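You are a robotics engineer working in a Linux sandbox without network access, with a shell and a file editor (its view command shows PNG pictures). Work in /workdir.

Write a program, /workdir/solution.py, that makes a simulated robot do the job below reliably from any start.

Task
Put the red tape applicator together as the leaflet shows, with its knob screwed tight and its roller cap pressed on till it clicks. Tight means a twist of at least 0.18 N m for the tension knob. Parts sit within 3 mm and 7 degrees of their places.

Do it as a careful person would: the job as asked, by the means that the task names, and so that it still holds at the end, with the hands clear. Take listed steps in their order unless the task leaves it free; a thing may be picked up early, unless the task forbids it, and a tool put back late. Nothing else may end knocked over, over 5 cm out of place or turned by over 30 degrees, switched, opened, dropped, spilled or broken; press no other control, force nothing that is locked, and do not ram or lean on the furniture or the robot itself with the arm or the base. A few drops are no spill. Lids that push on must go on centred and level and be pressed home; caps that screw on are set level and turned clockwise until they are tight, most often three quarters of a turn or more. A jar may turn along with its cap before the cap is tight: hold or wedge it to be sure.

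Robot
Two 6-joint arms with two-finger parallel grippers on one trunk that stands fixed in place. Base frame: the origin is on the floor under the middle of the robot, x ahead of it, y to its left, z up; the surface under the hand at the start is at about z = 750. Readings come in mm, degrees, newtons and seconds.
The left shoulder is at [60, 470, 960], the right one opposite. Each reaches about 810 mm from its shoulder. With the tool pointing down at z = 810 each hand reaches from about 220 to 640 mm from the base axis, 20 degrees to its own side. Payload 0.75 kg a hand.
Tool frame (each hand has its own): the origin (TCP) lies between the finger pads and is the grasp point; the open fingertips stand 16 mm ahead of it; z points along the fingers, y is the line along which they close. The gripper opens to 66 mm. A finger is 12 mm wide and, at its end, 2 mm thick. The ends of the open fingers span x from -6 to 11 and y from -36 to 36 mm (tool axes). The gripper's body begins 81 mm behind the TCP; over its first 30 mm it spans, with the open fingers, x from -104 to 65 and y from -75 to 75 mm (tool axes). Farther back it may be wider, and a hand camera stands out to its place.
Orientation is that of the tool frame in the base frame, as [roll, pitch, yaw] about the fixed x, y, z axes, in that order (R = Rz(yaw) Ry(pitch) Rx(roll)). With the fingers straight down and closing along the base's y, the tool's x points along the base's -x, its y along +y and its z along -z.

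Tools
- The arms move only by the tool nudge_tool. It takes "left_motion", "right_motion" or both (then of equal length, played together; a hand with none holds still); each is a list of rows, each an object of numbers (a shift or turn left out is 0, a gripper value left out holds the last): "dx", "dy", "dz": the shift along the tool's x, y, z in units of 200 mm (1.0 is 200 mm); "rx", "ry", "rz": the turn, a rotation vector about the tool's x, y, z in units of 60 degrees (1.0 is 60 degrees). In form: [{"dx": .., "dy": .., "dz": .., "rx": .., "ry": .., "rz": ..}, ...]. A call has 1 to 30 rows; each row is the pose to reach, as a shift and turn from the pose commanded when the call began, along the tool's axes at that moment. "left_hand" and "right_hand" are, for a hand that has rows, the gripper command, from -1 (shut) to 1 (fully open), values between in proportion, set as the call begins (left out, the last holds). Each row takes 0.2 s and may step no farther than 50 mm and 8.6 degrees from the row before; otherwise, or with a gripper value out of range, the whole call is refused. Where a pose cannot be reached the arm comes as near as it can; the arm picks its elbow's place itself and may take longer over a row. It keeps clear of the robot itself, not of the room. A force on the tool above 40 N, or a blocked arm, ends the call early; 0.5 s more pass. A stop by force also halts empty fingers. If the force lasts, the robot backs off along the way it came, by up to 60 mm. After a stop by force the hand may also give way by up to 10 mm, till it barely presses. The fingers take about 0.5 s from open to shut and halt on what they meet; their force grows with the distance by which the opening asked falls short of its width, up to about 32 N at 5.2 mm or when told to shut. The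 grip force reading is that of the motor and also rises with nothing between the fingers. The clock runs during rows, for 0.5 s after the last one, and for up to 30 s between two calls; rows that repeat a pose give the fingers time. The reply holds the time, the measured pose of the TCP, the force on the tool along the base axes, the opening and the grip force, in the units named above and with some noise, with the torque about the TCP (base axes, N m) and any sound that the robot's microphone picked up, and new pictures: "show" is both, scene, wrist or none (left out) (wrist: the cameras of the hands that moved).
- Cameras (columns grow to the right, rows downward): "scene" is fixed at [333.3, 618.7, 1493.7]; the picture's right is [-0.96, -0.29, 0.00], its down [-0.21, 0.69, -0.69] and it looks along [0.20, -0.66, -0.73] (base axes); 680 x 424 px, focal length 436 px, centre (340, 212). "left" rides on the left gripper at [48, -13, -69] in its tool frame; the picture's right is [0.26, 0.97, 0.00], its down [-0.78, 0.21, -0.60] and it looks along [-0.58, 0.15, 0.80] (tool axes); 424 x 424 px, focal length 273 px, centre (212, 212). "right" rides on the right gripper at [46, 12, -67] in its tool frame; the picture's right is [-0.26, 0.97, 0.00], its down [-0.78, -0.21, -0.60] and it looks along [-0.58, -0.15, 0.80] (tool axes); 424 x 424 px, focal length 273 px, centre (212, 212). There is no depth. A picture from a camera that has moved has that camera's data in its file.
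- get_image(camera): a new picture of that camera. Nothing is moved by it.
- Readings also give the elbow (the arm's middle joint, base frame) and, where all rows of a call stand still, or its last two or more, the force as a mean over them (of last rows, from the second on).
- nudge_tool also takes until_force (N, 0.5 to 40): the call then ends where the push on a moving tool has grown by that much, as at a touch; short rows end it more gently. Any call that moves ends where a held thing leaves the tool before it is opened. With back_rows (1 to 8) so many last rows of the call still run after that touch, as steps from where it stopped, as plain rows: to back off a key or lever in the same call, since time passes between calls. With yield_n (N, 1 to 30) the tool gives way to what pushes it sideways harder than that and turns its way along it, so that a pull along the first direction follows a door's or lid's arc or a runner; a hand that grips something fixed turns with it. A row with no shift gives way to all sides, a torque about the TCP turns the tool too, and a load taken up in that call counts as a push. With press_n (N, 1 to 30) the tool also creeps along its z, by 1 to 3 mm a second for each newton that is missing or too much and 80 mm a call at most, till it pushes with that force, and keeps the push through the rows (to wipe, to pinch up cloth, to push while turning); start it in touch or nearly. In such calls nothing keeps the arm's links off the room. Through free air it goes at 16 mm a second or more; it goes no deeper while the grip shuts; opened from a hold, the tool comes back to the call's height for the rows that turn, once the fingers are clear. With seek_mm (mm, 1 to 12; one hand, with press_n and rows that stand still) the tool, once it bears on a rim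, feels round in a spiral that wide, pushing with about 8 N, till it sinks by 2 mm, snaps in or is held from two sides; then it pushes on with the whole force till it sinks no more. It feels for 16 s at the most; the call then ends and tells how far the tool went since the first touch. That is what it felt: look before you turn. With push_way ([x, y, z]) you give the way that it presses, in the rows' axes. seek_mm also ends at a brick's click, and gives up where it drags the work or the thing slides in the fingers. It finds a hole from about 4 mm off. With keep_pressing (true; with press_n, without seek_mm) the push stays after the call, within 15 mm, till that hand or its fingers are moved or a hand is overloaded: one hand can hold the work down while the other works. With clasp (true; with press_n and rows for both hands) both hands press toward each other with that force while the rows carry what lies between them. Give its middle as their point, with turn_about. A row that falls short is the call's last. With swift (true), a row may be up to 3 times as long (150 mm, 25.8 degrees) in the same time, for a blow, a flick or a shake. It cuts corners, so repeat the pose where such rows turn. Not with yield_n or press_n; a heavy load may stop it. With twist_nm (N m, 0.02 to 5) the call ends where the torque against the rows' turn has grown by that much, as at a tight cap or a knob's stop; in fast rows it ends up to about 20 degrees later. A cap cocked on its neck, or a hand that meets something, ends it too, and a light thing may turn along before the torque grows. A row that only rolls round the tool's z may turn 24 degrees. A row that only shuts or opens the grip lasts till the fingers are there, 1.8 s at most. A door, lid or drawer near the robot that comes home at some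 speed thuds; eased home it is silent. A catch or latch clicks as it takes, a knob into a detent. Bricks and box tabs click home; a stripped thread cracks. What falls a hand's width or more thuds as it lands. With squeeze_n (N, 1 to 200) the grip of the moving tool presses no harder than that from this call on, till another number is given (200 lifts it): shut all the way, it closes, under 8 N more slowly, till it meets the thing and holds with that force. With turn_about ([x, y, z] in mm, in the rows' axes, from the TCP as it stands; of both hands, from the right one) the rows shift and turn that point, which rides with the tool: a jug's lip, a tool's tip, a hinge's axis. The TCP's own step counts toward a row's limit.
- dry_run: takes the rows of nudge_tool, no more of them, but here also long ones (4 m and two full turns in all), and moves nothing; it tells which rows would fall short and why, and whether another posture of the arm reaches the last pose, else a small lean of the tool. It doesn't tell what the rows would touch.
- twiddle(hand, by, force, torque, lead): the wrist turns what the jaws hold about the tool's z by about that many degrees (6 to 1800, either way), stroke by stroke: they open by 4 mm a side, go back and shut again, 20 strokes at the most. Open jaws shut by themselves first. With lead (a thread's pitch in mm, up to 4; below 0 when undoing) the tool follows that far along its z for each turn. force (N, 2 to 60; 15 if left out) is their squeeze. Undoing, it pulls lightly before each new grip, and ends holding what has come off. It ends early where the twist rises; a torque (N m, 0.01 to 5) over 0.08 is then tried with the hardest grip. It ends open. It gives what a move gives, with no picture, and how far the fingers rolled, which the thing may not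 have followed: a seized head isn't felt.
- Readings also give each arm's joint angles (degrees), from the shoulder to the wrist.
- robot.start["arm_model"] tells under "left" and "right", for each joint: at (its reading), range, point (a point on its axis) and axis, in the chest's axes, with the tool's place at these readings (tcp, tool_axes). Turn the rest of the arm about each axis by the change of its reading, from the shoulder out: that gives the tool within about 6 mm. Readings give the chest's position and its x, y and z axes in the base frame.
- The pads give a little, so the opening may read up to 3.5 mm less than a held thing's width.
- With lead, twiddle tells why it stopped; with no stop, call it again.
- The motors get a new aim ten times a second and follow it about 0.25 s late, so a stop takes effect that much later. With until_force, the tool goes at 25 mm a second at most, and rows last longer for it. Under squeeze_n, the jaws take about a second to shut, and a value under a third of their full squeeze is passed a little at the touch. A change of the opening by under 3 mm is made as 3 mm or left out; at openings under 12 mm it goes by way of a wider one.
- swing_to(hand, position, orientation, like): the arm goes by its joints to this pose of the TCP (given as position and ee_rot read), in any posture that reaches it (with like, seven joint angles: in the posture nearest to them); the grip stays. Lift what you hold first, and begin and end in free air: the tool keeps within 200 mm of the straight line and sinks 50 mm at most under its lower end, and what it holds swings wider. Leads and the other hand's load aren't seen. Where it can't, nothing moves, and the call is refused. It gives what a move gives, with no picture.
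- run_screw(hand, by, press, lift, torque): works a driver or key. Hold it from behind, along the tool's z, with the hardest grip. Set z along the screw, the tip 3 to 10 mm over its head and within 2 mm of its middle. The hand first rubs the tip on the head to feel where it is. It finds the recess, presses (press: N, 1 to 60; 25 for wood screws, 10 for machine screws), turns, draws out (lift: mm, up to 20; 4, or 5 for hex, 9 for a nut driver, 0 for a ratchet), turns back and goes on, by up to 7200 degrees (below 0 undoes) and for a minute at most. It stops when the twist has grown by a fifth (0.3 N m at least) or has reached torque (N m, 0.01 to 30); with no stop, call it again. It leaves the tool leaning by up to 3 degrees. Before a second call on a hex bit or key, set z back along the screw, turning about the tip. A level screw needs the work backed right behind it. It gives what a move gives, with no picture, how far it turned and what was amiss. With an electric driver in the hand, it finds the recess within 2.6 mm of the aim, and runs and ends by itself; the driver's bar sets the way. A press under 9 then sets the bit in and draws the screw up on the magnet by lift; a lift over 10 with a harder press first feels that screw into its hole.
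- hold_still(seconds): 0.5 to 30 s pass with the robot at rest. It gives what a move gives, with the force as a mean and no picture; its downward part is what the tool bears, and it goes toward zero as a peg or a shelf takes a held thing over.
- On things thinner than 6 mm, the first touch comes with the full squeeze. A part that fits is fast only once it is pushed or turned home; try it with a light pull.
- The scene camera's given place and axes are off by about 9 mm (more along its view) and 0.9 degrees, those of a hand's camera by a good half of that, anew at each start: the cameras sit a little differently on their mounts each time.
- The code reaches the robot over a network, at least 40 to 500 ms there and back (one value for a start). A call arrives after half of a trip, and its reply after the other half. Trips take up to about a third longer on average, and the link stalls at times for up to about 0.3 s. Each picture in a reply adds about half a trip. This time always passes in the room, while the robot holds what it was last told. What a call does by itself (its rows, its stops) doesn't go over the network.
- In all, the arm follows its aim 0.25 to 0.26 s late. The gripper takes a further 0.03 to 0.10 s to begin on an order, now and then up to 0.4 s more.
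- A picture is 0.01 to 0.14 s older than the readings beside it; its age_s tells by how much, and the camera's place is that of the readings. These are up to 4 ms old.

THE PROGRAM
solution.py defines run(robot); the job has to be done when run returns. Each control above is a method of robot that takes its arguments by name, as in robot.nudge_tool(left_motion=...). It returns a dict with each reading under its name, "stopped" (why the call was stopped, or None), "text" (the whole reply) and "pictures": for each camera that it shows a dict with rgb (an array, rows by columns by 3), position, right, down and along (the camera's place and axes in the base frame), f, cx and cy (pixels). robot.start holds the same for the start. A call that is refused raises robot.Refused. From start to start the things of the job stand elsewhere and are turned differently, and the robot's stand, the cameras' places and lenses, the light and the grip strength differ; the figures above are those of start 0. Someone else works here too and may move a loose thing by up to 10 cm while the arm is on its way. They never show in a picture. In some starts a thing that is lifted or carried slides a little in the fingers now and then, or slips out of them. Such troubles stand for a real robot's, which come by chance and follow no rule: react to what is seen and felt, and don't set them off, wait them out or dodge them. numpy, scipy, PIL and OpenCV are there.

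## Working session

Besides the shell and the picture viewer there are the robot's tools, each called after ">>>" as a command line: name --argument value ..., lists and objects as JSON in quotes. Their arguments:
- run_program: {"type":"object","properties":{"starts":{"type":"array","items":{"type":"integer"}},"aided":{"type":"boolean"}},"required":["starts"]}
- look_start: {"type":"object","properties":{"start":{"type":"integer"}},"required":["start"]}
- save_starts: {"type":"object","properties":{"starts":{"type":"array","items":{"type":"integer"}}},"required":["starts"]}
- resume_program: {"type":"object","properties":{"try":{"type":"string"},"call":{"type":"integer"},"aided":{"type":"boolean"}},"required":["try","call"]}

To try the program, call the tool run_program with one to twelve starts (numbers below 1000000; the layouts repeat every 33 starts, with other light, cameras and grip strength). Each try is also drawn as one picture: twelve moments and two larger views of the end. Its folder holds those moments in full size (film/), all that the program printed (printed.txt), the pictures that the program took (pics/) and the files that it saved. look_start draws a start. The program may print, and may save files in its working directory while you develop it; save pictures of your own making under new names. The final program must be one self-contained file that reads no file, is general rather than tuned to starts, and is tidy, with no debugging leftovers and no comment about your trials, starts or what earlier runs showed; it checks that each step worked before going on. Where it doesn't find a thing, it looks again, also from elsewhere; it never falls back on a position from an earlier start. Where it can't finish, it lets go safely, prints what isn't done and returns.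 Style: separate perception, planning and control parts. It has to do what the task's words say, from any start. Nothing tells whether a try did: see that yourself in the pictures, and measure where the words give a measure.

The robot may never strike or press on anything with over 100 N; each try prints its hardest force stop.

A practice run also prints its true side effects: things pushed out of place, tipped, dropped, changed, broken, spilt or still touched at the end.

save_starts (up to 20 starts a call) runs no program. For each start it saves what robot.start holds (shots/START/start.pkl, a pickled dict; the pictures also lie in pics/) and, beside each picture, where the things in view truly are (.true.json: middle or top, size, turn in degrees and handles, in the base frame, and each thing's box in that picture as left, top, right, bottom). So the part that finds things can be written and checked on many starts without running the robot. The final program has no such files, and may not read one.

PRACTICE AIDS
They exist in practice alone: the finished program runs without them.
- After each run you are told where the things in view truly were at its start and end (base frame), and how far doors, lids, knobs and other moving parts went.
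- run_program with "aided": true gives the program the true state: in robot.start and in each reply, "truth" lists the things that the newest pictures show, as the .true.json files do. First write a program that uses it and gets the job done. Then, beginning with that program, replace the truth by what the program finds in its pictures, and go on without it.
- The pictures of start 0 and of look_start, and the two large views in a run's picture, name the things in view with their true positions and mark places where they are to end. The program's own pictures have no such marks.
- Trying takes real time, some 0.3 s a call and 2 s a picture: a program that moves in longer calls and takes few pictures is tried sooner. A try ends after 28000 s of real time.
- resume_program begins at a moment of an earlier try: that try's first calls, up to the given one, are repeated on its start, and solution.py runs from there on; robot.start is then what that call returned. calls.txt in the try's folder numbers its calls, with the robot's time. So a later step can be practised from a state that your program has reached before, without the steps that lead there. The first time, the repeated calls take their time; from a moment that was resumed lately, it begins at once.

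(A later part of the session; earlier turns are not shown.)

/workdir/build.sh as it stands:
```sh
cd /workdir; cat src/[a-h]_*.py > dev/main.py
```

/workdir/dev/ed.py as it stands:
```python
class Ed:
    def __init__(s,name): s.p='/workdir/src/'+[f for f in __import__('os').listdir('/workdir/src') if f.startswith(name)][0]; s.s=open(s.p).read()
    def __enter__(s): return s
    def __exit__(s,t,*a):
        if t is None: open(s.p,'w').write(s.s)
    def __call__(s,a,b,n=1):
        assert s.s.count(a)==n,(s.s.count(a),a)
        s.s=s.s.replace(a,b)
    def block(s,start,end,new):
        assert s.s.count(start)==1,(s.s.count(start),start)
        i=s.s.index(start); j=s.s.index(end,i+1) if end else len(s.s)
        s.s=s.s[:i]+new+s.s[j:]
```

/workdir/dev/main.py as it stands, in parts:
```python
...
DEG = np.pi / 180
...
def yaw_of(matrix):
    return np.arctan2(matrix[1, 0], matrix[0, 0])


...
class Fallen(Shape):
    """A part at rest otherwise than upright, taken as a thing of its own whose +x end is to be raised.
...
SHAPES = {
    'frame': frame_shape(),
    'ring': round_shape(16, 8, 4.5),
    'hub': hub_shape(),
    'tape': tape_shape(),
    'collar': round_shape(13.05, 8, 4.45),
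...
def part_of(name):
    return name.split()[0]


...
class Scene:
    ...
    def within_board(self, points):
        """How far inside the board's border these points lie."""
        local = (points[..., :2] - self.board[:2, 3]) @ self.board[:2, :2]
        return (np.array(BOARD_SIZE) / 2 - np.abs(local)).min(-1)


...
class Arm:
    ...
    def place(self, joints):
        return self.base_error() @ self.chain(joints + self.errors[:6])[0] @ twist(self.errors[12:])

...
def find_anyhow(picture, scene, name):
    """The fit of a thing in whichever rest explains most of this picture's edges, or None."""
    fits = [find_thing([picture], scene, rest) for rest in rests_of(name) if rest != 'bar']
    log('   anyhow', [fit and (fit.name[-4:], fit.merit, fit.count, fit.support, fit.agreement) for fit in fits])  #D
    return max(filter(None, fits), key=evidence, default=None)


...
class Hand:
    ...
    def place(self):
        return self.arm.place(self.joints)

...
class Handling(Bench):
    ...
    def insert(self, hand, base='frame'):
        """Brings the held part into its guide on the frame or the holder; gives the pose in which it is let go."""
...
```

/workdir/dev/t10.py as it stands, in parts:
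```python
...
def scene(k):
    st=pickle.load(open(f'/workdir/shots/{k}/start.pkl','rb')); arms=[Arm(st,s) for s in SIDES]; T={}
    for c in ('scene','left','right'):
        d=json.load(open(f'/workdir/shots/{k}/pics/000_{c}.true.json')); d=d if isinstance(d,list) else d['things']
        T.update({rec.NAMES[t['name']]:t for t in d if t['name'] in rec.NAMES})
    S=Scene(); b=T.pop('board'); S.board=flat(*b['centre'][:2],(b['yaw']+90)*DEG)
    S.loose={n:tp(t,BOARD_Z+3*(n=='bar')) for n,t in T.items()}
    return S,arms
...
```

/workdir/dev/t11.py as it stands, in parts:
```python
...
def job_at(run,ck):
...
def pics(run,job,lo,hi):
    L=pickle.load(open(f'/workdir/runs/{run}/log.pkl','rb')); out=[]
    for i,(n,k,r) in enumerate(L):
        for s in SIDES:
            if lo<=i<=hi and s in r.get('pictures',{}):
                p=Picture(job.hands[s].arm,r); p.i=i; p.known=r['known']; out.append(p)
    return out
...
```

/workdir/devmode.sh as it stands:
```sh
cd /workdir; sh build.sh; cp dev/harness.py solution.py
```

View /workdir/v/a.jpg

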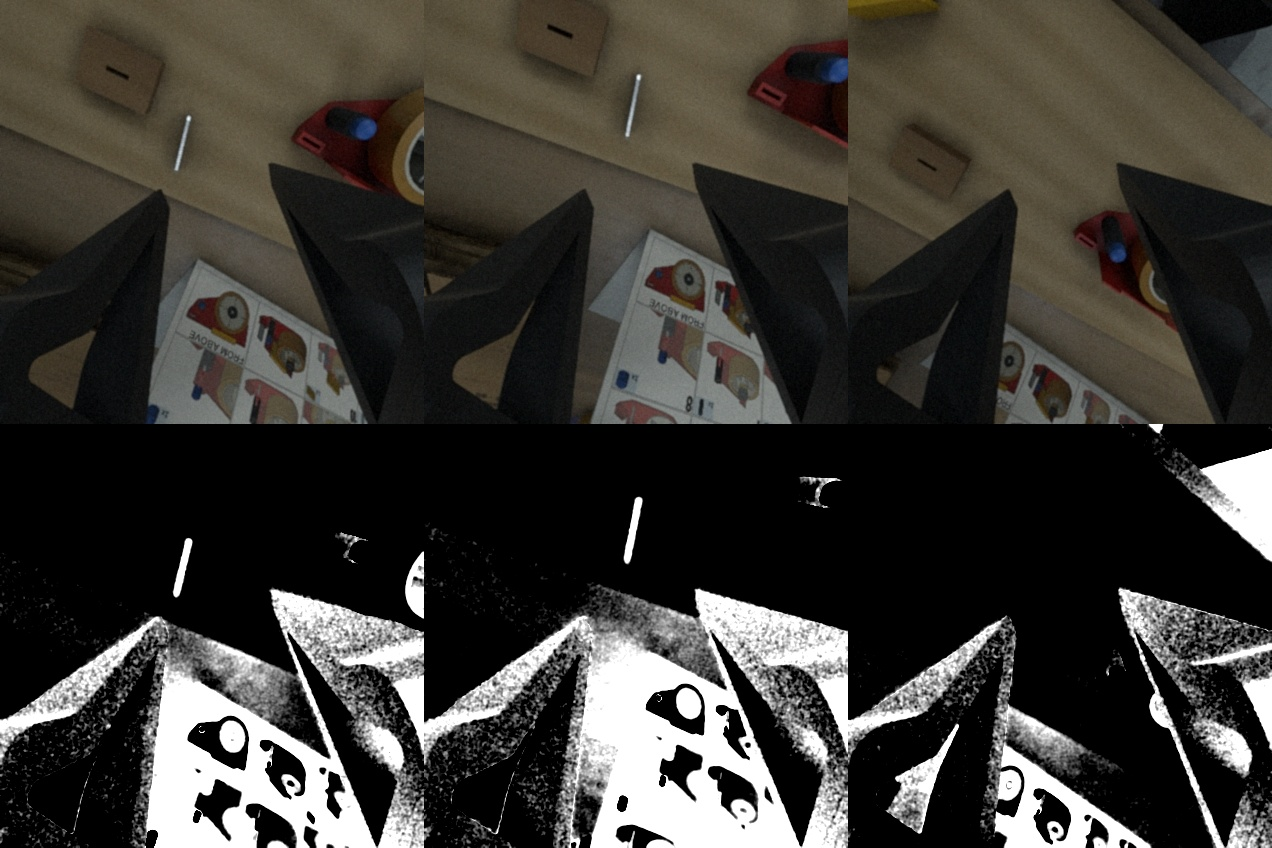

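```bash
cd /workdir; cat > /tmp/e.py <<'EOF'
import sys; sys.path.insert(0,'/workdir/dev')
from ed import Ed
with Ed('b') as r:
    r("    'grip on its side': Fallen","    'bar on its edge': Fallen(SHAPES['bar'], (0, 0, 90), 180, (90,)),\n    'grip on its side': Fallen")
with Ed('e') as r:
    r("        ('grip on its side', (18","        ('bar on its edge', (0, 0, 48), 3),\n        ('grip on its side', (18")
with Ed('g') as r:
    r("if name == 'bar on its side' and lean_of","if part_of(name) == 'bar' and lean_of")
EOF
python3 /tmp/e.py && sh devmode.sh; cd dev; cat > t76.py <<'EOF'
from t11 import *
main.log=lambda *a:print(*a)
job=job_at('055_start93',495); sc=job.scene; sc.loose.pop('bar on its side')
for p in pics('055_start93',job,0,60):
    if p.i>5:
        f=find_anyhow(p,sc,'bar'); print(p.i,f and (f.name,f.place[:2,3],yaw_of(f.place)/DEG))
EOF
OMP_NUM_THREADS=1 python3 t76.py | sed 's/np.float64//g' | cut -c1-130 | grep -v "None, None\]\|^[0-9]* None"
```

```text
   anyhow [None, ('edge', (2.8538939552146845), 56, (0.5509453781512605), (0.7321428571428571))]
6 ('bar on its edge', array([ 497.49, -177.26]), (7.578441333553043))
   anyhow [None, ('edge', (3.067241415458321), 76, (0.8565531475748194), (0.6842105263157895))]
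10 ('bar on its edge', array([ 497.44, -181.56]), (7.194979940449595))
   anyhow [None, ('edge', (3.289663798040678), 106, (0.8266628549647418), (0.839622641509434))]
12 ('bar on its edge', array([ 497.36, -180.61]), (7.491815006913344))
   anyhow [('side', (2.1041004337365887), 95, (0.5577737447065941), (0.5263157894736842)), ('edge', (2.112398853001085), 103, (0.5
14 ('bar on its edge', array([209.17, -81.63]), (136.51864911532212))
   anyhow [None, ('edge', (2.4785888474814746), 72, (0.8503401360544217), (0.6666666666666666))]
17 ('bar on its edge', array([216.6 , 174.08]), (88.66223149743762))
   anyhow [None, ('edge', (2.3139985040704802), 63, (0.7822074566260612), (0.6349206349206349))]
19 ('bar on its edge', array([217.32, 193.48]), (88.99790277231831))
   anyhow [None, ('edge', (2.25115783397968), 60, (0.7307692307692307), (0.5))]
21 ('bar on its edge', array([241.02, 164.27]), (87.10814503244093))
   anyhow [('side', (2.12171462176182), 97, (0.5615120274914089), (0.5360824742268041)), ('edge', (2.399360536332111), 90, (0.6345
23 ('bar on its edge', array([200.77, -74.42]), (136.39767622971266))
   anyhow [None, ('edge', (1.992777206459824), 72, (0.7040816326530612), (0.5))]
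25 ('bar on its edge', array([215.9 , 166.82]), (89.2142799087197))
   anyhow [None, ('edge', (2.141619948091196), 88, (0.6118125701459034), (0.5568181818181818))]
29 ('bar on its edge', array([196.53,  -0.89]), (153.6128810330252))
   anyhow [('side', (2.2995333041231727), 99, (0.6043039086517348), (0.5959595959595959)), ('edge', (2.288718516526579), 91, (0.59
31 ('bar on its side', array([201.25, -63.45]), (136.07329458478958))
   anyhow [None, ('edge', (2.1136160236067156), 67, (0.5788449059052564), (0.6268656716417911))]
33 ('bar on its edge', array([217.95, 267.54]), (89.87289164015664))
   anyhow [None, ('edge', (2.15890842919447), 91, (0.5902668759811617), (0.5824175824175825))]
37 ('bar on its edge', array([202.54,  -3.09]), (154.27324235460262))
   anyhow [None, ('edge', (2.3306087170328413), 91, (0.6263736263736264), (0.6153846153846154))]
39 ('bar on its edge', array([201.61, -74.35]), (136.33807466054864))
   anyhow [None, ('edge', (3.292533154746158), 106, (0.8368591576138746), (0.8490566037735849))]
49 ('bar on its edge', array([ 497.39, -180.29]), (7.434554257541777))
   anyhow [('side', (2.0742638376024036), 37, (0.6336336336336337), (0.40540540540540543)), ('edge', (2.0387769395998045), 49, (0.
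54 ('bar on its edge', array([219.76, 139.2 ]), (89.11676460362875))
```

```bash
cd /workdir; cat > /tmp/e.py <<'EOF'
import sys; sys.path.insert(0,'/workdir/dev')
from ed import Ed
with Ed('d') as r:
    r('''    """The best fit of a thing in any of these pictures, or None."""''','''    """The best fit of a thing in any of these pictures, or None; at the board's border only a clear one counts."""''')
    r("""    return max(filter(None, fits), key=lambda fit: fit.merit, default=None)
""","""    fits = [fit for fit in fits if fit and (fit.merit > 2.8 or scene.within_board(fit.place[:3, 3]) > 8)]
    return max(fits, key=lambda fit: fit.merit, default=None)
""")
EOF
python3 /tmp/e.py && sh devmode.sh
```

```text
(no output)
```

>>> resume_program --try "050_start93" --call 441 --aided true

```text
start 93: the program ran to its end; ended at 1228 s after 67 calls; force stops 0; side effects: none; picture: runs/056_start93/film.png
truly, at the start (base frame, mm): applicator frame middle [502.0, -1.0, 799.0], turned -91.0 degrees; brake ring middle [288.0, 167.0, 762.0], turned 2.0 degrees; tape hub middle [266.0, 2.0, 784.0], turned 98.0 degrees; parcel tape middle [332.0, 293.0, 782.0], turned 36.0 degrees; pressure collar middle [497.0, 248.0, 762.0], turned 172.0 degrees; press roller middle [383.0, -136.0, 785.0], turned 13.0 degrees; tear bar middle [463.0, -256.0, 792.0], turned -90.0 degrees; palm grip middle [347.0, -337.0, 779.0], turned -51.0 degrees; tension knob middle [392.0, -4.0, 766.0], turned 65.0 degrees; roller cap middle [493.0, -315.0, 765.0], turned -165.0 degrees; applicator board middle [405.0, -21.0, 754.0], turned -90.0 degrees; slotted holder middle [464.0, -256.0, 768.0], turned -90.0 degrees; marker pen middle [555.0, 475.0, 759.0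], turned 7.0 degrees; applicator leaflet middle [776.0, 84.0, 883.0], turned -101.0 degrees
truly, at the end (base frame, mm): applicator frame middle [408.0, 13.0, 799.0], turned -94.0 degrees; tape hub middle [399.0, 39.0, 795.0], turned 85.0 degrees; parcel tape middle [399.0, 39.0, 796.0], turned 21.0 degrees; pressure collar middle [398.0, 39.0, 826.0], turned 145.0 degrees; press roller middle [414.0, -46.0, 788.0], turned 17.0 degrees; tear bar middle [446.0, -61.0, 791.0], turned 86.0 degrees; palm grip middle [347.0, -337.0, 779.0], turned -51.0 degrees; tension knob middle [399.0, 39.0, 838.0], turned 35.0 degrees; roller cap middle [415.0, -45.0, 822.0], turned -80.0 degrees; applicator board middle [405.0, -21.0, 754.0], turned -90.0 degrees; applicator leaflet middle [776.0, 84.0, 883.0], turned -101.0 degrees; marker pen middle [555.0, 475.0, 759.0], turned 7.0 degrees; new tape roll middle [555.0, 565.0, 774.0], turned -90.0 degrees; flat cup carton first short base flap middle [764.0, -271.0, 786.0], turned to 0.1 degrees (shut 90.0, open 0.0); flat tea carton first short base flap middle [768.0, -273.0, 774.0], turned to 0.1 degrees (shut 90.0, open 0.0); used tissue carton first short base flap middle [792.0, -257.0, 818.0], turned to -8.8 degrees (shut 90.0, open 0.0)
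truly, parts that move: flat cup carton first short base flap turns from 90 (shut) to 0 (open) degrees: 0.1 at the start, 0.1 to 0.1 on the way, 0.1 at the end; flat cup carton second long base flap turns from 90 (shut) to 0 (open) degrees: 0 at the start, 0 to 0 on the way, 0 at the end; flat tea carton first short base flap turns from 90 (shut) to 0 (open) degrees: 0.1 at the start, 0.1 to 0.1 on the way, 0.1 at the end; flat tea carton second long base flap turns from 90 (shut) to 0 (open) degrees: -0 at the start, -0 to -0 on the way, -0 at the end; flat biscuit carton first short base flap turns from 90 (shut) to 0 (open) degrees: 0.1 at the start, 0.1 to 0.1 on the way, 0.1 at the end; flat biscuit carton second long base flap turns from 90 (shut) to 0 (open) degrees: 0 at the start, 0 to 0 on the way, 0 at the end; used tissue carton second long base flap turns from 90 (shut) to 0 (open) degrees: -0 at the start, -0 to -0 on the way, -0 at the end; used tissue carton first short base flap turns from 90 (shut) to 0 (open) degrees: -8.8 at the start, -8.8 to -8.8 on the way, -8.8 at the end
```

```bash
cd /workdir; grep -v "anyhow\|settle" runs/056_start93/out.txt | cut -c1-140 | head -60
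```

```text
443 DROP bar [444.7 -182.6 936.8]
444    heard thud
445 MOUNT bar
447   search holder [460.5 -259.2 758.0] (holder [459.0 -259.2 757.2] 89.26 None) T[464 -256 758 y-90 t0]
447   in holder 28 0.99 0.86 -1.68
449   search bar [439.2 -175.5 758.0] (bar on its edge [498.1 -181.2 757.6] 1.10 None) T[503 -177 758 y-6 t90]
449  take bar on its edge right tilt 35.00 price 5.74 [498.1 -181.2 758.0]
452   seen bar on its edge ([498.0 -180.6 756.9] 1.33 204 0.69 0.75) None
458   glance bar on its edge [1.6 0.4 0.1] 118 0.85 0.78
461   gripped [1.0 0.7 0.4] 1.50
463   in hand [0.1 -0.2 0.2] [-1.4 -0.2 -0.6] 36 0.92 0.86 1.50
465   in hand [0.0 -0.0 -0.1] [0.1 -0.0 0.0] 36 1.00 1.00 1.50
465   seen holder ([459.0 -259.4 757.0] 88.92 108 0.59 0.59) T[464 -256 758 y-90 t0]
468   in hand [0.1 -0.0 -0.1] [0.0 0.0 0.0] 36 0.96 0.97 1.50
468   glance holder [0.0 -0.0 0.0] 23 0.83 0.83
468    guide None
473    feel 0 (0.15 -0.21 -7.97) (-11.10 -11.70 4.10)
475   lower -2 [-0.0 0.8 1.5] (-12.50 -11.70 7.30)
478  take bar right tilt 7.00 price 1.81 [459.0 -259.4 761.0]
481   seen holder ([459.8 -259.4 757.1] 89.17 191 0.70 0.76) T[464 -256 758 y-90 t0]
486   glance holder [-0.3 -0.1 -0.8] 174 0.65 0.72
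488   gripped [0.0 1.8 1.1] 1.50
490   in hand [-0.1 0.1 0.0] [0.0 0.0 -1.5] 104 0.94 0.93 1.50
490 ck put_on
493   in hand [0.1 -0.1 0.2] [-0.1 -0.1 0.0] 104 0.70 0.82 1.50
493   seen frame ([406.1 10.2 757.8] -95.01 143 0.96 0.94) T[408 13 758 y-94 t0]
497   in hand [-0.0 0.2 0.1] [0.2 0.0 -0.0] 104 0.97 0.95 1.50
497   glance frame [0.3 0.0 -0.1] 155 0.97 0.86
497    guide [0.1 -0.0 0.1]
501    feel 0 (-0.66 -0.57 -8.57) (-0.50 1.50 2.80)
503   lower -2 [-0.3 -0.5 0.2] (-5.50 -5.70 6.30)
508   seen frame ([405.7 10.4 757.2] -94.85 277 0.84 0.76) T[408 13 758 y-94 t0]
508   after [0.2 1.5 -0.2 -4.3 -0.8 -0.3] 71 0.83 0.90 T[446 -61 761 y86 t176] T[408 13 758 y-94 t0]
508 end t 1227.50
```

```bash
cd /workdir && sh build.sh && python3 dev/lint.py | tail -20; sh devmode.sh; wc -l src/*.py; cat solution.py | head -40; cat resume.txt 2>/dev/null
```

```text
default never set __init__ others
default never set __init__ coarse
default never set __init__ by_colour
default never set __init__ heading
default never set __init__ by
default never set __init__ price
default never set __init__ tilts
no doc: 
   158 src/a_geometry.py
   236 src/b_things.py
   125 src/c_arm.py
   539 src/d_perception.py
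   405 src/e_planning.py
   174 src/f_control.py
   689 src/g_job.py
  2326 total
import sys, os, traceback; sys.path.insert(0,'/workdir/dev')
import main; from main import *; from rec import *; del run
np.set_printoptions(precision=1,suppress=True,linewidth=200)
def fmt(a):
    if isinstance(a,(float,np.floating)): return '%.2f'%a
    if isinstance(a,(tuple,list)): return '('+' '.join(map(fmt,a))+')'
    if isinstance(a,dict): return ' '.join(f'{k}={fmt(v)}' for k,v in a.items())
    if isinstance(a,np.ndarray) and a.ndim==1: return '['+' '.join('%.1f'%x for x in a)+']'
    return str(a)
def run(robot):
    R=Rec(robot); out=open('out.txt','w'); base=[0]
    N=lambda: len(R.log)-1+base[0]
    main.log=lambda *a: print(N(),*map(fmt,a),file=out,flush=True)
    def truth(n):
        t=R.truth.get(n); return t and 'T[%.0f %.0f %.0f y%.0f t%.0f]'%(*t['centre'][:2],t['foot_top_z'][0],t['yaw'],t['tilt'])
    main.truth=truth
    def keep(f):
        import load; cv2.imwrite('fit_%03d_%s.jpg'%(N(),f.name),load.show(f,212,2,1.3))
    main.keep=keep
    class P(pickle.Pickler):
        def persistent_id(s,o): return 'R' if o is R else None
    class U(pickle.Unpickler):
        def persistent_load(s,i): return R
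    def save(job,method,*args):
        with open('ck_%d.pkl'%N(),'wb') as f: P(f).dump((job,method,args))
        main.log('ck',method)
    main.save=save
    try:
        if robot.start['t']>0:
            f=open('/workdir/resume.txt').read().split(); base[0]=int(f[1])
            job,method,args=U(open(f'/workdir/runs/{f[0]}/ck_{f[1]}.pkl','rb')).load()
            for k,v in vars(Scene()).items(): vars(job.scene).setdefault(k,v)
            for k,v in job.scene.loose.items(): job.scene.homes.setdefault(k,v)
            main.Bench.survey=lambda s:None; vars(job).setdefault('dropped',set()); vars(job).setdefault('knob_twists',[])
            if len(f)>2:
                import exp; return getattr(exp,f[2])(job,main,*map(float,f[3:]))
            getattr(job,method)(*args)
            if method!='run': job.run()
        else: Job(R).run()
    except Exception: print(traceback.format_exc()[-900:],file=out,flush=True)
050_start93 441 drop 10 120 10
```

```bash
cd /workdir && cat src/g_job.py
```

```text
# ---------------------------------------------------------------- the job

LOOSE_THINGS = ('ring', 'cap', 'grip', 'tape', 'hub', 'holder', 'roller', 'knob', 'collar')
# Where a part is tried on its guide, along and across the fingers' width.
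HOPS = ((0, 0), (0, 0), (-1, 0), (0, 1.2), (0, -1.2), (1.2, 0), (-2.2, 0), (0, 2.2), (0, -2.2), (2.2, 0))
PITCH, STROKE = 1.25, 240 * DEG
# The twist that the knob needs, and the one that it is given if the fingers do not slip first (N m).
TWIST_NEEDED, TWIST_WANTED = 0.18, 0.38
ATTEMPTS = 7


def surely_tight(twists):
    """Whether these peaks of the twist pass the needed one by more than friction can feign; repeats need less."""
    return any(sum(twist > TWIST_NEEDED + margin for twist in twists) >= count
               for margin, count in ((0.13, 1), (0.06, 2), (0.02, 4)))


class Bench:
    """Both hands and what they know of the scene; keeps that knowledge true by looking."""

    def __init__(self, robot):
        self.hands = {side: Hand(robot, side) for side in SIDES}
        self.arms = [hand.arm for hand in self.hands.values()]
        self.scene, self.calibration, self.missing, self.dropped = Scene(), Calibration(self.arms), {}, set()

    def go(self, hand, goal):
        if self.scene.board is None:
            hand.swing(goal)
        else:
            hand.travel(goal, Relief(self.scene))

    def park(self, hand):
        rest = pointing((290, 420 * SIDES[hand.side], 1010), 0)
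        if norm(hand.place[:3, 3] - rest[:3, 3]) > 40:
            self.go(hand, rest)

    def use(self, arm):
        """The hand of this arm, with the other one out of its way or holding the frame."""
        left, right = self.hands.values()
        if arm is right.arm:
            self.park(left)
            self.scene.brace = None
        elif self.scene.brace is None:
            self.park(right)
        return self.hands[arm.side]

    def survey(self):
        """Looks over the board with both hands, from higher up after a setback; calibrates, and finds the things."""
        pictures, distance = [], 330 + 10 * len(self.scene.mishaps)
        for arm in self.arms:
            hand = self.use(arm)
            own = [hand.picture]
            for x, y in ((260, 60), (520, 60), (540, 230), (500, 400), (250, 410), (250, 240)):
                self.go(hand, view_pose(arm, np.array([x, y * SIDES[arm.side], BOARD_Z]), distance, BOARD_Z + 170))
                own.append(hand.look())
            arm.mount = max(map(fit_mount, own), key=lambda fit: fit[1])[0]
            pictures += own[1:]
        for fit in filter(None, (find_frame(picture, self.scene) for picture in pictures)):
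            self.calibration.add(fit)
        if not self.calibration.stands:
            raise Trouble('the frame is not to be seen')
        self.calibrate(4)
        for arm in self.arms:
            arm.board_tone = board_tone([picture for picture in pictures if picture.arm is arm])
        self.scene.board = find_board(pictures)
        for name in LOOSE_THINGS:
            fit = find_thing(pictures, self.scene, name)
            if fit:
                self.record(name, fit.place)
        for name in LOOSE_THINGS:
            if name not in self.scene.loose:
                self.search(name)
        self.record('bar', self.scene.loose['holder'])

    def calibrate(self, views):
        """Refines both arms' errors from so many further views of the frame each."""
        for arm in self.arms[::-1]:
            hand = self.use(arm)
            for place in telling_views(self.calibration, arm, self.calibration.stands[-1][:3, 3] + (0, 0, 20), views):
                self.go(hand, place)
                fit = find_frame(hand.look(), self.scene, self.calibration.stands[-1])
                log('  cal', arm.side, fit and (fit.count, fit.support, fit.agreement), len(self.calibration.stands))  #D
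                if fit:
                    self.calibration.add(fit)
        self.scene.loose['frame'] = self.calibration.stands[-1]

    def record(self, name, place):
        """Notes where a thing rests; the bar stands in the holder's middle."""
        for rest in rests_of(name):
            self.scene.loose.pop(rest, None)
            self.missing.pop(rest, None)
        self.scene.loose[name] = level(place, BOARD_Z)
        self.scene.homes.setdefault(name, self.scene.loose[name])
        if name in ('holder', 'bar') and 'bar' in self.scene.loose:
            yaw = wrap(yaw_of(place) + 90 * DEG, np.pi) - 90 * DEG
            self.scene.loose['bar'] = flat(*place[:2, 3], yaw, BOARD_Z + SLOT[1])

    def lose(self, name, place):
        """Notes that a thing was let fall about here, so that it may rest in any way."""
        self.missing[name] = place
        self.dropped |= {part_of(name)} & set(SEATS)

    def search(self, name):
        """Looks for a thing around where it was, then all over the board."""
        if name == 'bar':
            fit = self.search('holder')
            if shows_bar(fit.picture, self.scene, fit.place):
                self.record(name, fit.place)
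                return fit
        points = list(apply(self.scene.board, list(product((-80, 80), range(-320, 321, 160), [0]))))
        last = self.missing.get(name, self.scene.loose.get(name))
        if last is not None:
            points = sorted(points + [np.r_[last[:2, 3], BOARD_Z]], key=lambda point: norm(point - last[:3, 3]))
        for point in points:
            hand = self.use(self.arms[int(point[1] < 0)])
            self.go(hand, view_pose(hand.arm, point, 300, BOARD_Z + 150))
            if name == 'frame':
                fit = find_frame(hand.look(), self.scene, last)
            else:
                fit = find_anyhow(hand.look(), self.scene, name)
            log('  search', name, point, fit and (fit.name, fit.place[:3, 3], yaw_of(fit.place) / DEG, keep(fit)), truth(name))  #D
            if fit:
                self.record(fit.name, fit.place)
                return fit
        raise Trouble(f'the {name} is not to be seen')

    def views(self, hand, tool, *marks):
        return clearest_views(hand.picture.foreseen(opening=hand.opening, held=hand.held), self.scene, tool, marks)

    def sight(self, picture, name, point):
        """A loose thing's pose, level and true to this picture at this point of it; None if it has moved far."""
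        last = self.scene.loose[name]
        fit = best_fit(picture, self.scene, name, last, belief((3, 3, 1), (0.3, 0.3, 2 if name == 'frame' else 6)))
        if part_of(name) in self.dropped:
            fit = find_anyhow(picture, self.scene, name)
        elif not fit.holds(40, 0.7 if name == 'frame' else 0.85):
            fit = locate(picture, self.scene, name, last[:2, 3])
        log('  seen', name, fit and (fit.place[:3, 3], yaw_of(fit.place) / DEG, fit.count, fit.support, fit.agreement), truth(name))  #D
        if fit is None:
            self.missing[name] = last
            return None
        keep(fit)  #D
        place = level_about(fit.place, point)
        self.record(fit.name, place)
        return place

    def see(self, hand, name, tool, point):
        """A loose thing's pose as seen from near this tool pose, true at this point of it."""
        for view in self.views(hand, tool, (name, point))[:5:2]:
            self.go(hand, view)
            place = self.sight(self.look(hand), name, point)
            if place is not None:
                return place
        raise Trouble(f'the {name} is not where it was')

    def glance(self, picture, name, place, prior):
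        """The fit of a thing that the hand is close over, or None if too little of it shows."""
        fit = best_fit(picture, self.scene, name, place, prior)
        log('  glance', name, fit.place[:3, 3] - place[:3, 3], fit.count, fit.support, fit.agreement)  #D
        if fit.count > 30 and (fit.quality() < 0.9 or norm(fit.place[:3, 3] - place[:3, 3]) > 8):
            keep(fit)  #D
            self.missing[name] = place
            raise Trouble(f'the {name} has been moved')
        return fit if fit.holds(40, 0.7) else None

    def look(self, hand, known=True):
        """A picture from this hand, which also tells how a held thing sits between the fingers."""
        picture = hand.look()
        if hand.held:
            fit = fit_held(picture, hand.pinch.pad, known)
            log('  in hand', untwist(inv(picture.tool()) @ fit.place @ inv(hand.held[1]))[3:] / DEG, (inv(picture.tool()) @ fit.place - hand.held[1])[:3, 3], fit.count, fit.support, fit.agreement, hand.opening)  #D
            keep(fit) if fit.quality() < 1.5 else 0  #D
            if fit.quality() > 1:
                hand.held = picture.held = (fit.name, inv(picture.tool()) @ fit.place)
        return picture


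class Handling(Bench):
    """Takes things up, and stands them elsewhere."""

    def take(self, name, plan):
        """Looks at a thing from above until it is where the plan has it, then picks it up."""
        seen = 'holder' if name == 'bar' else name
        point = (*(SPINDLE if name == 'frame' else (0, 0)), SHAPES[seen].height)
        for _ in range(4):
            move = plan()
            if move is None:
                raise Trouble(f'the {name} cannot be reached')
            hand = self.use(move.arm)
            log(' take', name, move.arm.side, 'tilt', lean_of(move.hold) / DEG, 'price', move.price, move.start[:3, 3])  #D
            hand.open()
            self.go(hand, self.views(hand, move.start @ move.hold, (seen, point))[0])
            found = self.sight(hand.look(), seen, point)
            if found is None:
                self.search(seen)
            if name not in self.scene.loose:
                raise Trouble(f'the {part_of(name)} rests otherwise than it seemed')
            if found is None:
                continue
            place, period = self.scene.loose[name], SHAPES[name].period
            turn = wrap(yaw_of(place) - yaw_of(move.start), period) if period else 0
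            if norm(place[:2, 3] - move.start[:2, 3]) < 10 and abs(turn) < 16 * DEG:
                start = flat(*place[:2, 3], yaw_of(move.start) + turn, place[2, 3] + 0.7 * (found[2, 3] - BOARD_Z))
                self.pick_up(hand, move._replace(start=start), seen)
                return hand, move
        raise Trouble(f'the {name} is not where it was seen')

    def pick_up(self, hand, move, seen):
        """Grips a thing after a last glance, lifts it and sees how it hangs in the fingers."""
        name, grasp = move.name, move.start @ move.hold
        above = grasp @ up(-30) if name in FALLEN else up(move.pinch.depth + 8) @ grasp
        hand.grip(move.opening)
        self.go(hand, above)
        hand.settle(above, TIP, 1.0, swerve=6)
        self.glance(hand.look(), seen, self.scene.loose[seen], belief((3, 3, 1.5), (0.4, 0.4, 3)))
        hand.slide(grasp, 8)
        hand.settle(grasp, TIP, 1.2, 2)
        hand.grip(0)
        log('  gripped', hand.place[:3, 3] - grasp[:3, 3], hand.opening)  #D
        held = inv(move.hold)
        held[:3, 3] += (inv(hand.place) @ move.start - held)[:3, 3] * (1, 0, 1)
        hand.held, hand.pinch, hand.hold = (name, held), move.pinch, move.hold
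        del self.scene.loose[name]
        hand.check_grip()
        hand.slide(up(25) @ grasp, 8)
        self.look(hand, known=False)

    def set_down(self, hand, goal):
        """Lets the held thing go in this pose on the board; one that leans there has to be found again."""
        self.go(hand, up(15) @ goal @ inv(hand.held[1]))
        self.look(hand)
        self.hover(hand, up(6) @ goal, 1.5)
        hand.slide(up(-2) @ goal @ inv(hand.held[1]), 4)
        log('  set down', (hand.load() - goal)[:3, 3])  #D
        if lean_of(goal) > 5 * DEG or hand.held[0] == 'bar':
            self.lose(hand.held[0], hand.load())
        else:
            self.record(hand.held[0], hand.load())
        self.let_go(hand)

    def hover(self, hand, place, tolerance):
        """Brings the held thing to rest in this pose."""
        held = hand.held[1]
        if norm(untwist(inv(hand.load()) @ place) / spread(12, 3)) > 1:
            hand.slide(up(6) @ place @ inv(held), 6)
        hand.approach(place @ inv(held), 6)
        hand.settle(place @ inv(held), held[:3, 3], tolerance, swerve=6)

    def let_go(self, hand):
        hand.held = None
        hand.grip(max(hand.pinch.width + RELEASE_PLAY, 13))
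        hand.slide(raised(hand.arm, hand.place, hand.place[2, 3] + hand.pinch.depth + 25), 12)
        hand.open()

    def carry(self, name, goals, prices=0):
        hand, move = self.take(name, lambda: plan_move(self.scene, self.arms, name, goals, prices))
        if part_of(name) == 'bar' and lean_of(move.goal) > 45 * DEG:
            self.put_in_holder(hand)
        else:
            self.set_down(hand, move.goal)

    def set_aside(self, name, frame):
        self.carry(name, *side_spots(self.scene, name, frame, self.scene.loose[name][:2, 3]))

    def stand_up(self, name):
        """Raises a part that has fallen over, by quarter turns; it is first laid handier if need be."""
        for _ in range(6):
            for lost in list(self.missing):
                self.search(lost)
            rest = next(rest for rest in rests_of(name) if rest in self.scene.loose)
            if rest == name:
                return
            spots, prices = side_spots(self.scene, rest, self.scene.loose['frame'], self.scene.loose[rest][:2, 3])
            goals = raised_on(rest, spots, prices)
            if name == 'bar':
                goals = seats(self.scene, name, 'holder') @ inv(FALLEN[rest].rest), 0
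            if plan_move(self.scene, self.arms, rest, *goals) is None:
                goals = spots, prices + ease_of_raising(self.scene, self.arms, rest, spots)
            if plan_move(self.scene, self.arms, rest, *goals) is None:
                self.carry(*making_way(self.scene, self.arms, rest))
            else:
                self.carry(rest, *goals)
        raise Trouble(f'the {name} does not stand up')

    def easiest_for(self, hand, places, prices=0):
        """Of these poses for the thing that this hand took last, the one that it reaches best, or None."""
        hold = inv(hand.held[1]) if hand.held else hand.hold
        return easiest(hand.arm, Relief(self.scene), places, hold, hand.pinch.width + RELEASE_PLAY, prices)[1]

    def put_away(self, hand):
        """Stands the held thing on a free spot of the board, or else lays it down as it hangs in the fingers."""
        if hand.held[0] == 'bar':
            with suppress(Trouble):
                return self.put_in_holder(self.use(hand.arm))
            hand.check_grip()
        name, held = hand.held
        if name == 'frame':
            spots, prices = frame_stops(self.scene, work_place(self.scene, self.arms)[0])
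        elif name == 'holder':
            spots, prices = level(hand.load(), BOARD_Z)[None], 0
        else:
            spots, prices = side_spots(self.scene, name, self.scene.loose['frame'], hand.place[:2, 3])
< truncated lines 305-370 >
... part down its guide, in stages so as not to force it."""
        name, held = hand.held
        rise = (hand.load() - goal)[2, 3]
        for height in (rise - 12, -2) if rise > 20 else (-2,):
            hand.slide(up(height) @ goal @ inv(held), 8)
            log('  lower', height, (hand.load() - goal)[:3, 3] @ goal[:3, :3], hand.reply[hand.side + '_wrist_force'])  #D
            if (hand.load() - goal)[2, 3] > height + 7:
                raise Trouble(f'the {name} does not go down')
        if name == 'grip':
            hand.settle(goal @ inv(held), held[:3, 3], 0.8, 6)

    def put_in_holder(self, hand):
        """Stands the held bar in the holder's slot, which is the only place where it stays upright."""
        name, held = hand.held
        if name in FALLEN:
            hand.held, hand.hold = ('bar', held @ FALLEN[name].rest), inv(FALLEN[name].rest) @ hand.hold
        self.lower(hand, self.insert(hand, 'holder'))
        self.record('bar', self.scene.loose['holder'])
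        self.let_go(hand)

    def bring_frame(self):
        """Stands the frame where both hands reach it well."""
        goal, names = work_place(self.scene, self.arms)
        log('frame to', goal[:2, 3], yaw_of(goal) / DEG, names)  #D
        for name in names:
            self.set_aside(name, goal)
        for _ in range(2):
            if plan_move(self.scene, self.arms, 'frame', goal[None]) is None:
                self.carry('frame', *frame_stops(self.scene, goal))
        self.carry('frame', goal[None])
        fit = self.search('frame')
        if not self.scene.mounted:
            self.calibration.add(fit, moved=True)
            self.calibrate(2)

    def withdraw(self, hand):
        """After a setback: notes what has left the fingers, and lifts the hand clear."""
        if hand.held and (not hand.holds() or hand.held[0] in self.scene.mounted):
            if hand.held[0] not in self.scene.mounted:
                self.lose(hand.held[0], hand.load())
            hand.held = None
        if hand.held is None and hand.opening < FULL_OPENING - 3:
            hand.grip(hand.opening + RELEASE_PLAY)
        if hand.side == 'right' and self.scene.brace is not None:
            self.use(hand.arm)
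        if hand.place[2, 3] < BOARD_Z + 150:
            hand.slide(raised(hand.arm, hand.place, BOARD_Z + 160), 10)


class Job(Handling):
    """Mounts the parts in the leaflet's order."""

    def __init__(self, robot):
        super().__init__(robot)
        self.done, self.unconfirmed = [], []
        self.worker, self.knob_turns, self.knob_drags, self.knob_twists = None, 0, [], []

    def fetch(self, name):
        """Takes a part up so that it can be put on; first moves it, the frame or a neighbour if need be."""
        def plan():
            arms, steepest = (self.arms[:1], 0) if name == 'knob' else (self.arms, 90)
            return plan_move(self.scene, arms, name, seats(self.scene, name), 0, steepest)
        self.stand_up(name)
        if strain_at_work(self.arms, self.scene.loose['frame']) > (20 if self.scene.mounted else 0):
            self.bring_frame()
        if plan() is None and not within_reach(self.scene, self.arms, name):
            self.carry(*making_way(self.scene, self.arms, name))
        if plan() is None:
            self.set_aside(name, self.scene.loose['frame'])
        self.take(name, plan)

    def put_on(self, hand):
        """Puts the held part on the frame; the knob and the cap stay in the fingers to be fastened."""
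        save(self, 'put_on', hand)  #D
        name, self.worker = hand.held[0], self.use(hand.arm)
        hand.sounds.clear()
        goal = self.insert(hand)
        if name not in ('knob', 'cap'):
            self.lower(hand, goal)
        self.scene.mounted[name] = nearest_seat(self.scene, name, goal)
        if name not in ('knob', 'cap'):
            self.let_go(hand)

    def press_cap(self, hand):
        """Pushes the cap down till it clicks, in the fingers or else under their tips."""
        seat = self.scene.places()['cap']
        if hand.held is None:
            hand.grip(0)
            self.go(hand, up(hand.pinch.depth + 8) @ seat @ hand.hold)
            hand.settle(up(hand.pinch.depth + 8) @ seat @ hand.hold, TIP, 0.7)
            hand.shift((0, 0, -8))
        spot = hand.place[:2, 3]
        for _ in range(9):
            if not hand.heard('snap'):
                hand.shift((*0.5 * (spot - hand.place[:2, 3]), -3))
                log('  press', hand.place[:3, 3], hand.reply[hand.side + '_wrist_force'])  #D
        if not hand.heard('snap'):
            raise Trouble('the cap does not click')
        self.let_go(hand)

    def steady(self):
        """Holds the frame down with the right hand's shut fingers, beside the socket, which would turn against them."""
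        hand, spot = self.use(self.arms[1]), np.r_[PIN, PIN_TOP]
        hand.open()
        point = apply(self.scene.loose['frame'], spot)
        self.see(hand, 'frame', pointing(point, azimuth(hand.arm, point)), spot)
        place = brace_pose(self.scene, hand.arm)
        if place is None:
            raise Trouble('there is no room to hold the frame')
        hand.grip(0)
        self.go(hand, up(25) @ place)
        hand.settle(up(25) @ place, TIP, 1.5)
        hand.slide(up(-2) @ place, 5)
        for _ in range(5):
            if hand.strain()[2] < 6:
                hand.shift((0, 0, -3))
        log('  braced', apply(inv(self.scene.loose['frame']) @ hand.place, TIP), hand.strain(), hand.reply[hand.side + '_wrist_force'])  #D
        self.scene.brace = hand.place

    def screw(self, hand):
        """Runs the knob down in long strokes till the twist rises; then tightens it."""
        if hand.held is None:
            hand.open()
            self.go(hand, up(8) @ self.easiest_for(hand, seats(self.scene, 'knob')) @ hand.hold)
        seated = bool(self.knob_twists)
        for _ in range(20):
            if hand.held is None:
                self.grip_knob(hand)
            if seated:
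                self.knob_twists.append(self.tighten(hand))
                seated = self.knob_twists[-1] > 0.1
            else:
                seated = not self.run_down(hand)
            self.release_knob(hand)
            if surely_tight(self.knob_twists):
                return self.let_go(hand)
        raise Trouble('the knob does not get tight')

    def run_down(self, hand):
        """Gives the knob one long stroke; tells whether it ran freely."""
        start = hand.joints[5]
        free = hand.turn(np.clip(start + 135 * DEG, 10 * DEG, STROKE), PITCH, twist_nm=0.12)
        log('   turn', self.knob_turns, hand.joints[5] / DEG, hand.torque, (hand.place @ hand.held[1])[:3, 3], hand.opening, hand.reply[hand.side + '_wrist_force'])  #D
        self.knob_turns += (start - hand.joints[5]) / (2 * np.pi)
        if free:
            self.knob_drags.append(hand.torque)
        return free

    def release_knob(self, hand):
        yaw = yaw_of(inv(self.scene.loose['frame']) @ hand.load())
        self.scene.mounted['knob'], hand.held = flat(*SPINDLE, yaw, SEATS['knob'][1]), None
        hand.open()

    def grip_knob(self, hand):
        """Turns the open hand back and takes the knob where it is seen."""
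        knob = up(max(0, 6 - self.knob_turns) * PITCH) @ self.scene.places()['knob']
        hand.roll(STROKE / 2 - hand.joints[5])
        knob = min(alike('knob', knob), key=lambda place: abs(wrap(yaw_of(place @ hand.hold) - yaw_of(hand.place))))
        hand.slide(knob @ hand.hold, 5)
        fit = fit_knob(hand.look(), knob)
        if fit is None:
            raise Trouble('the knob is not where it was')
        log('   knob', fit.place[:3, 3] - knob[:3, 3], wrap(yaw_of(fit.place) - yaw_of(knob)) / DEG, fit.support, fit.agreement, truth('knob'), truth('frame'))  #D
        self.scene.loose['frame'] = pose((*(fit.place - knob)[:2, 3], 0)) @ self.scene.loose['frame']
        grasp = level(fit.place) @ hand.hold
        hand.slide(grasp, 5, **hand.fingers(42))
        hand.settle(grasp, (0, 0, 10), 0.9, 3)
        hand.grip(0)
        hand.held = ('knob', inv(hand.hold))
        hand.shift((0, 0, -3))

    def tighten(self, hand):
        """Turns on in short steps till the twist is high enough or falls off; gives its peak, less the wrist's drag."""
        twists, peak = [0], 0
        for _ in range(25):
            hand.turn(3 * DEG)
            twists.append(hand.torque - np.median(self.knob_drags or [0.2]))
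            log('   tight', hand.joints[5] / DEG, twists[-1], (hand.place @ hand.held[1])[:3, 3], hand.opening, hand.reply[hand.side + '_wrist_force'])  #D
            peak = max(peak, np.mean(twists[-2:]))
            if peak > TWIST_WANTED or np.mean(twists[-2:]) < peak - 0.06:
                break
        return peak

    def brush_in(self):
        """Brushes over the palm grip from both ends with shut fingers, which slides it off a shoulder of its notch."""
        for arm, first, last in filter(None, (brush_stroke(self.scene, self.arms, end) for end in (1, -1))):
            hand = self.use(arm)
            log('  brush', arm.side, first[:3, 3], lean_of(first) / DEG)  #D
            hand.grip(0)
            self.go(hand, first)
            hand.settle(first, TIP, 0.7)
            hand.slide(last, 3)
            hand.slide(raised(arm, last, last[2, 3] + 40))
            hand.open()

    def sits(self, hand, name, rise=0):
        """Whether a look shows a mounted part in its place, or this far above it."""
        guide, shape = np.r_[SEATS[name][0], SEATS[name][2]], SHAPES[name]
        marks = [('frame', guide), (name, (0.8 * shape.radius, 0, shape.height))]
        for turn in (0, 45, -45):
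            tool = self.scene.places()[name] @ flat(0, 0, turn * DEG, 0) @ hand.hold
            self.go(hand, self.views(hand, tool, *marks)[0])
            frame = self.sight(hand.look(), 'frame', guide)
            if frame is None:
                self.search('frame')
                self.use(hand.arm)
                continue
            seat = up(rise) @ frame @ self.scene.mounted[name]
            fit = fit_seated(hand.picture, self.scene, name, seat)
            middle = up(shape.height / 2)
            miss = untwist(inv(seat @ middle) @ fit.place @ middle)
            keep(fit)  #D
            log('  after', miss / spread(1, 1), fit.count, fit.support, fit.agreement, truth(name), truth('frame'))  #D
            if fit.holds(12, 0.6) and norm(miss[:2]) < 2.5 and abs(miss[2]) < 4 and norm(miss[3:5]) < 6 * DEG:
                return name != 'grip' or abs(miss[4]) < 2.5 * DEG
        return False

    def check(self, hand, name):
        """Makes sure that a part sits in its place; one that is seen to lie elsewhere has to be mounted anew."""
        if self.sits(hand, name):
            return
        log('  sits', False)  #D
        for _ in range(2 if name == 'grip' else 0):
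            self.brush_in()
            if self.sits(self.use(hand.arm), name):
                return
        fit = find_anyhow(hand.picture, self.scene, name)
        if fit and fit.holds(40, 0.8) and norm((fit.place - self.scene.places()[name])[:2, 3]) > 12:
            del self.scene.mounted[name]
            self.dropped.add(name)
            self.record(fit.name, fit.place)
            raise Trouble(f'the {name} lies beside its place')
        self.unconfirmed.append(name)

    def look_in_seat(self, name):
        """Takes a part as put on if it has slipped out over its guide and is seen to have dropped onto it."""
        lost = self.missing[name]
        seat = nearest_seat(self.scene, name, lost)
        if norm((self.scene.loose['frame'] @ seat - lost)[:2, 3]) < 25:
            self.scene.mounted[name] = seat
            try:
                if self.sits(self.use(self.worker.arm), name, UNFASTENED.get(name, 0)):
                    del self.missing[name]
            finally:
                if name in self.missing:
                    del self.scene.mounted[name]

    def mount(self, name):
        """Mounts one part, from whatever state an earlier attempt has left."""
        log('MOUNT', name)  #D
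        if name in self.missing:
            self.look_in_seat(name)
        for lost in list(self.missing):
            self.search(lost)
        if name not in self.scene.mounted:
            for hand in self.hands.values():
                if hand.held and (hand.held[0] != name or self.easiest_for(hand, seats(self.scene, name)) is None):
                    self.put_away(hand)
            if not any(hand.held for hand in self.hands.values()):
                self.fetch(name)
        if name == 'knob':
            self.steady()
        if name not in self.scene.mounted:
            self.put_on(next(hand for hand in self.hands.values() if hand.held))
        hand = self.use(self.worker.arm)
        if name == 'knob':
            self.screw(hand)
            self.park(self.use(self.arms[1]))
        elif name == 'cap':
            self.press_cap(hand)
        self.check(hand, name)
        self.done.append(name)

    def persist(self, step, *arguments):
        """Does a step; after each setback it draws the hands back and tries again."""
        for attempt in range(ATTEMPTS):
            try:
                if attempt:
                    for hand in self.hands.values():
                        self.withdraw(hand)
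                return step(*arguments)
            except Exception as setback:
                print(f'Setback: {setback}.')
                isinstance(setback, Trouble) or log(__import__('traceback').format_exc()[-700:])  #D
                self.scene.mishaps += [hand.place for hand in self.hands.values()]
                log('SETBACK', setback)  #D
                save(self, 'run')  #D
        for hand in self.hands.values():
            with suppress(Exception):
                self.withdraw(hand)
        raise Trouble('too many setbacks')

    def leave(self, hand):
        """Stands down what the hand still holds, and takes it clear."""
        if hand.held:
            self.put_away(hand)
        self.park(self.use(hand.arm))

    def run(self):
        """Does the job, leaves the hands empty and clear, and prints what is not done."""
        try:
            self.persist(self.survey)
            for name in SEATS:
                if name in self.done: continue  #D
                save(self, 'run')  #D
                self.persist(self.mount, name)
        except Trouble as trouble:
            print(f'Giving up: {trouble}.')
        finally:
            for hand in self.hands.values():
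                with suppress(Trouble):
                    self.persist(self.leave, hand)
        undone = [name for name in SEATS if name not in self.done]
        print(f'Not mounted: {", ".join(undone)}.' if undone else 'All parts are mounted.')
        if self.unconfirmed:
            print(f'Not seen to sit right: {", ".join(self.unconfirmed)}.')


def run(robot):
    Job(robot).run()
```

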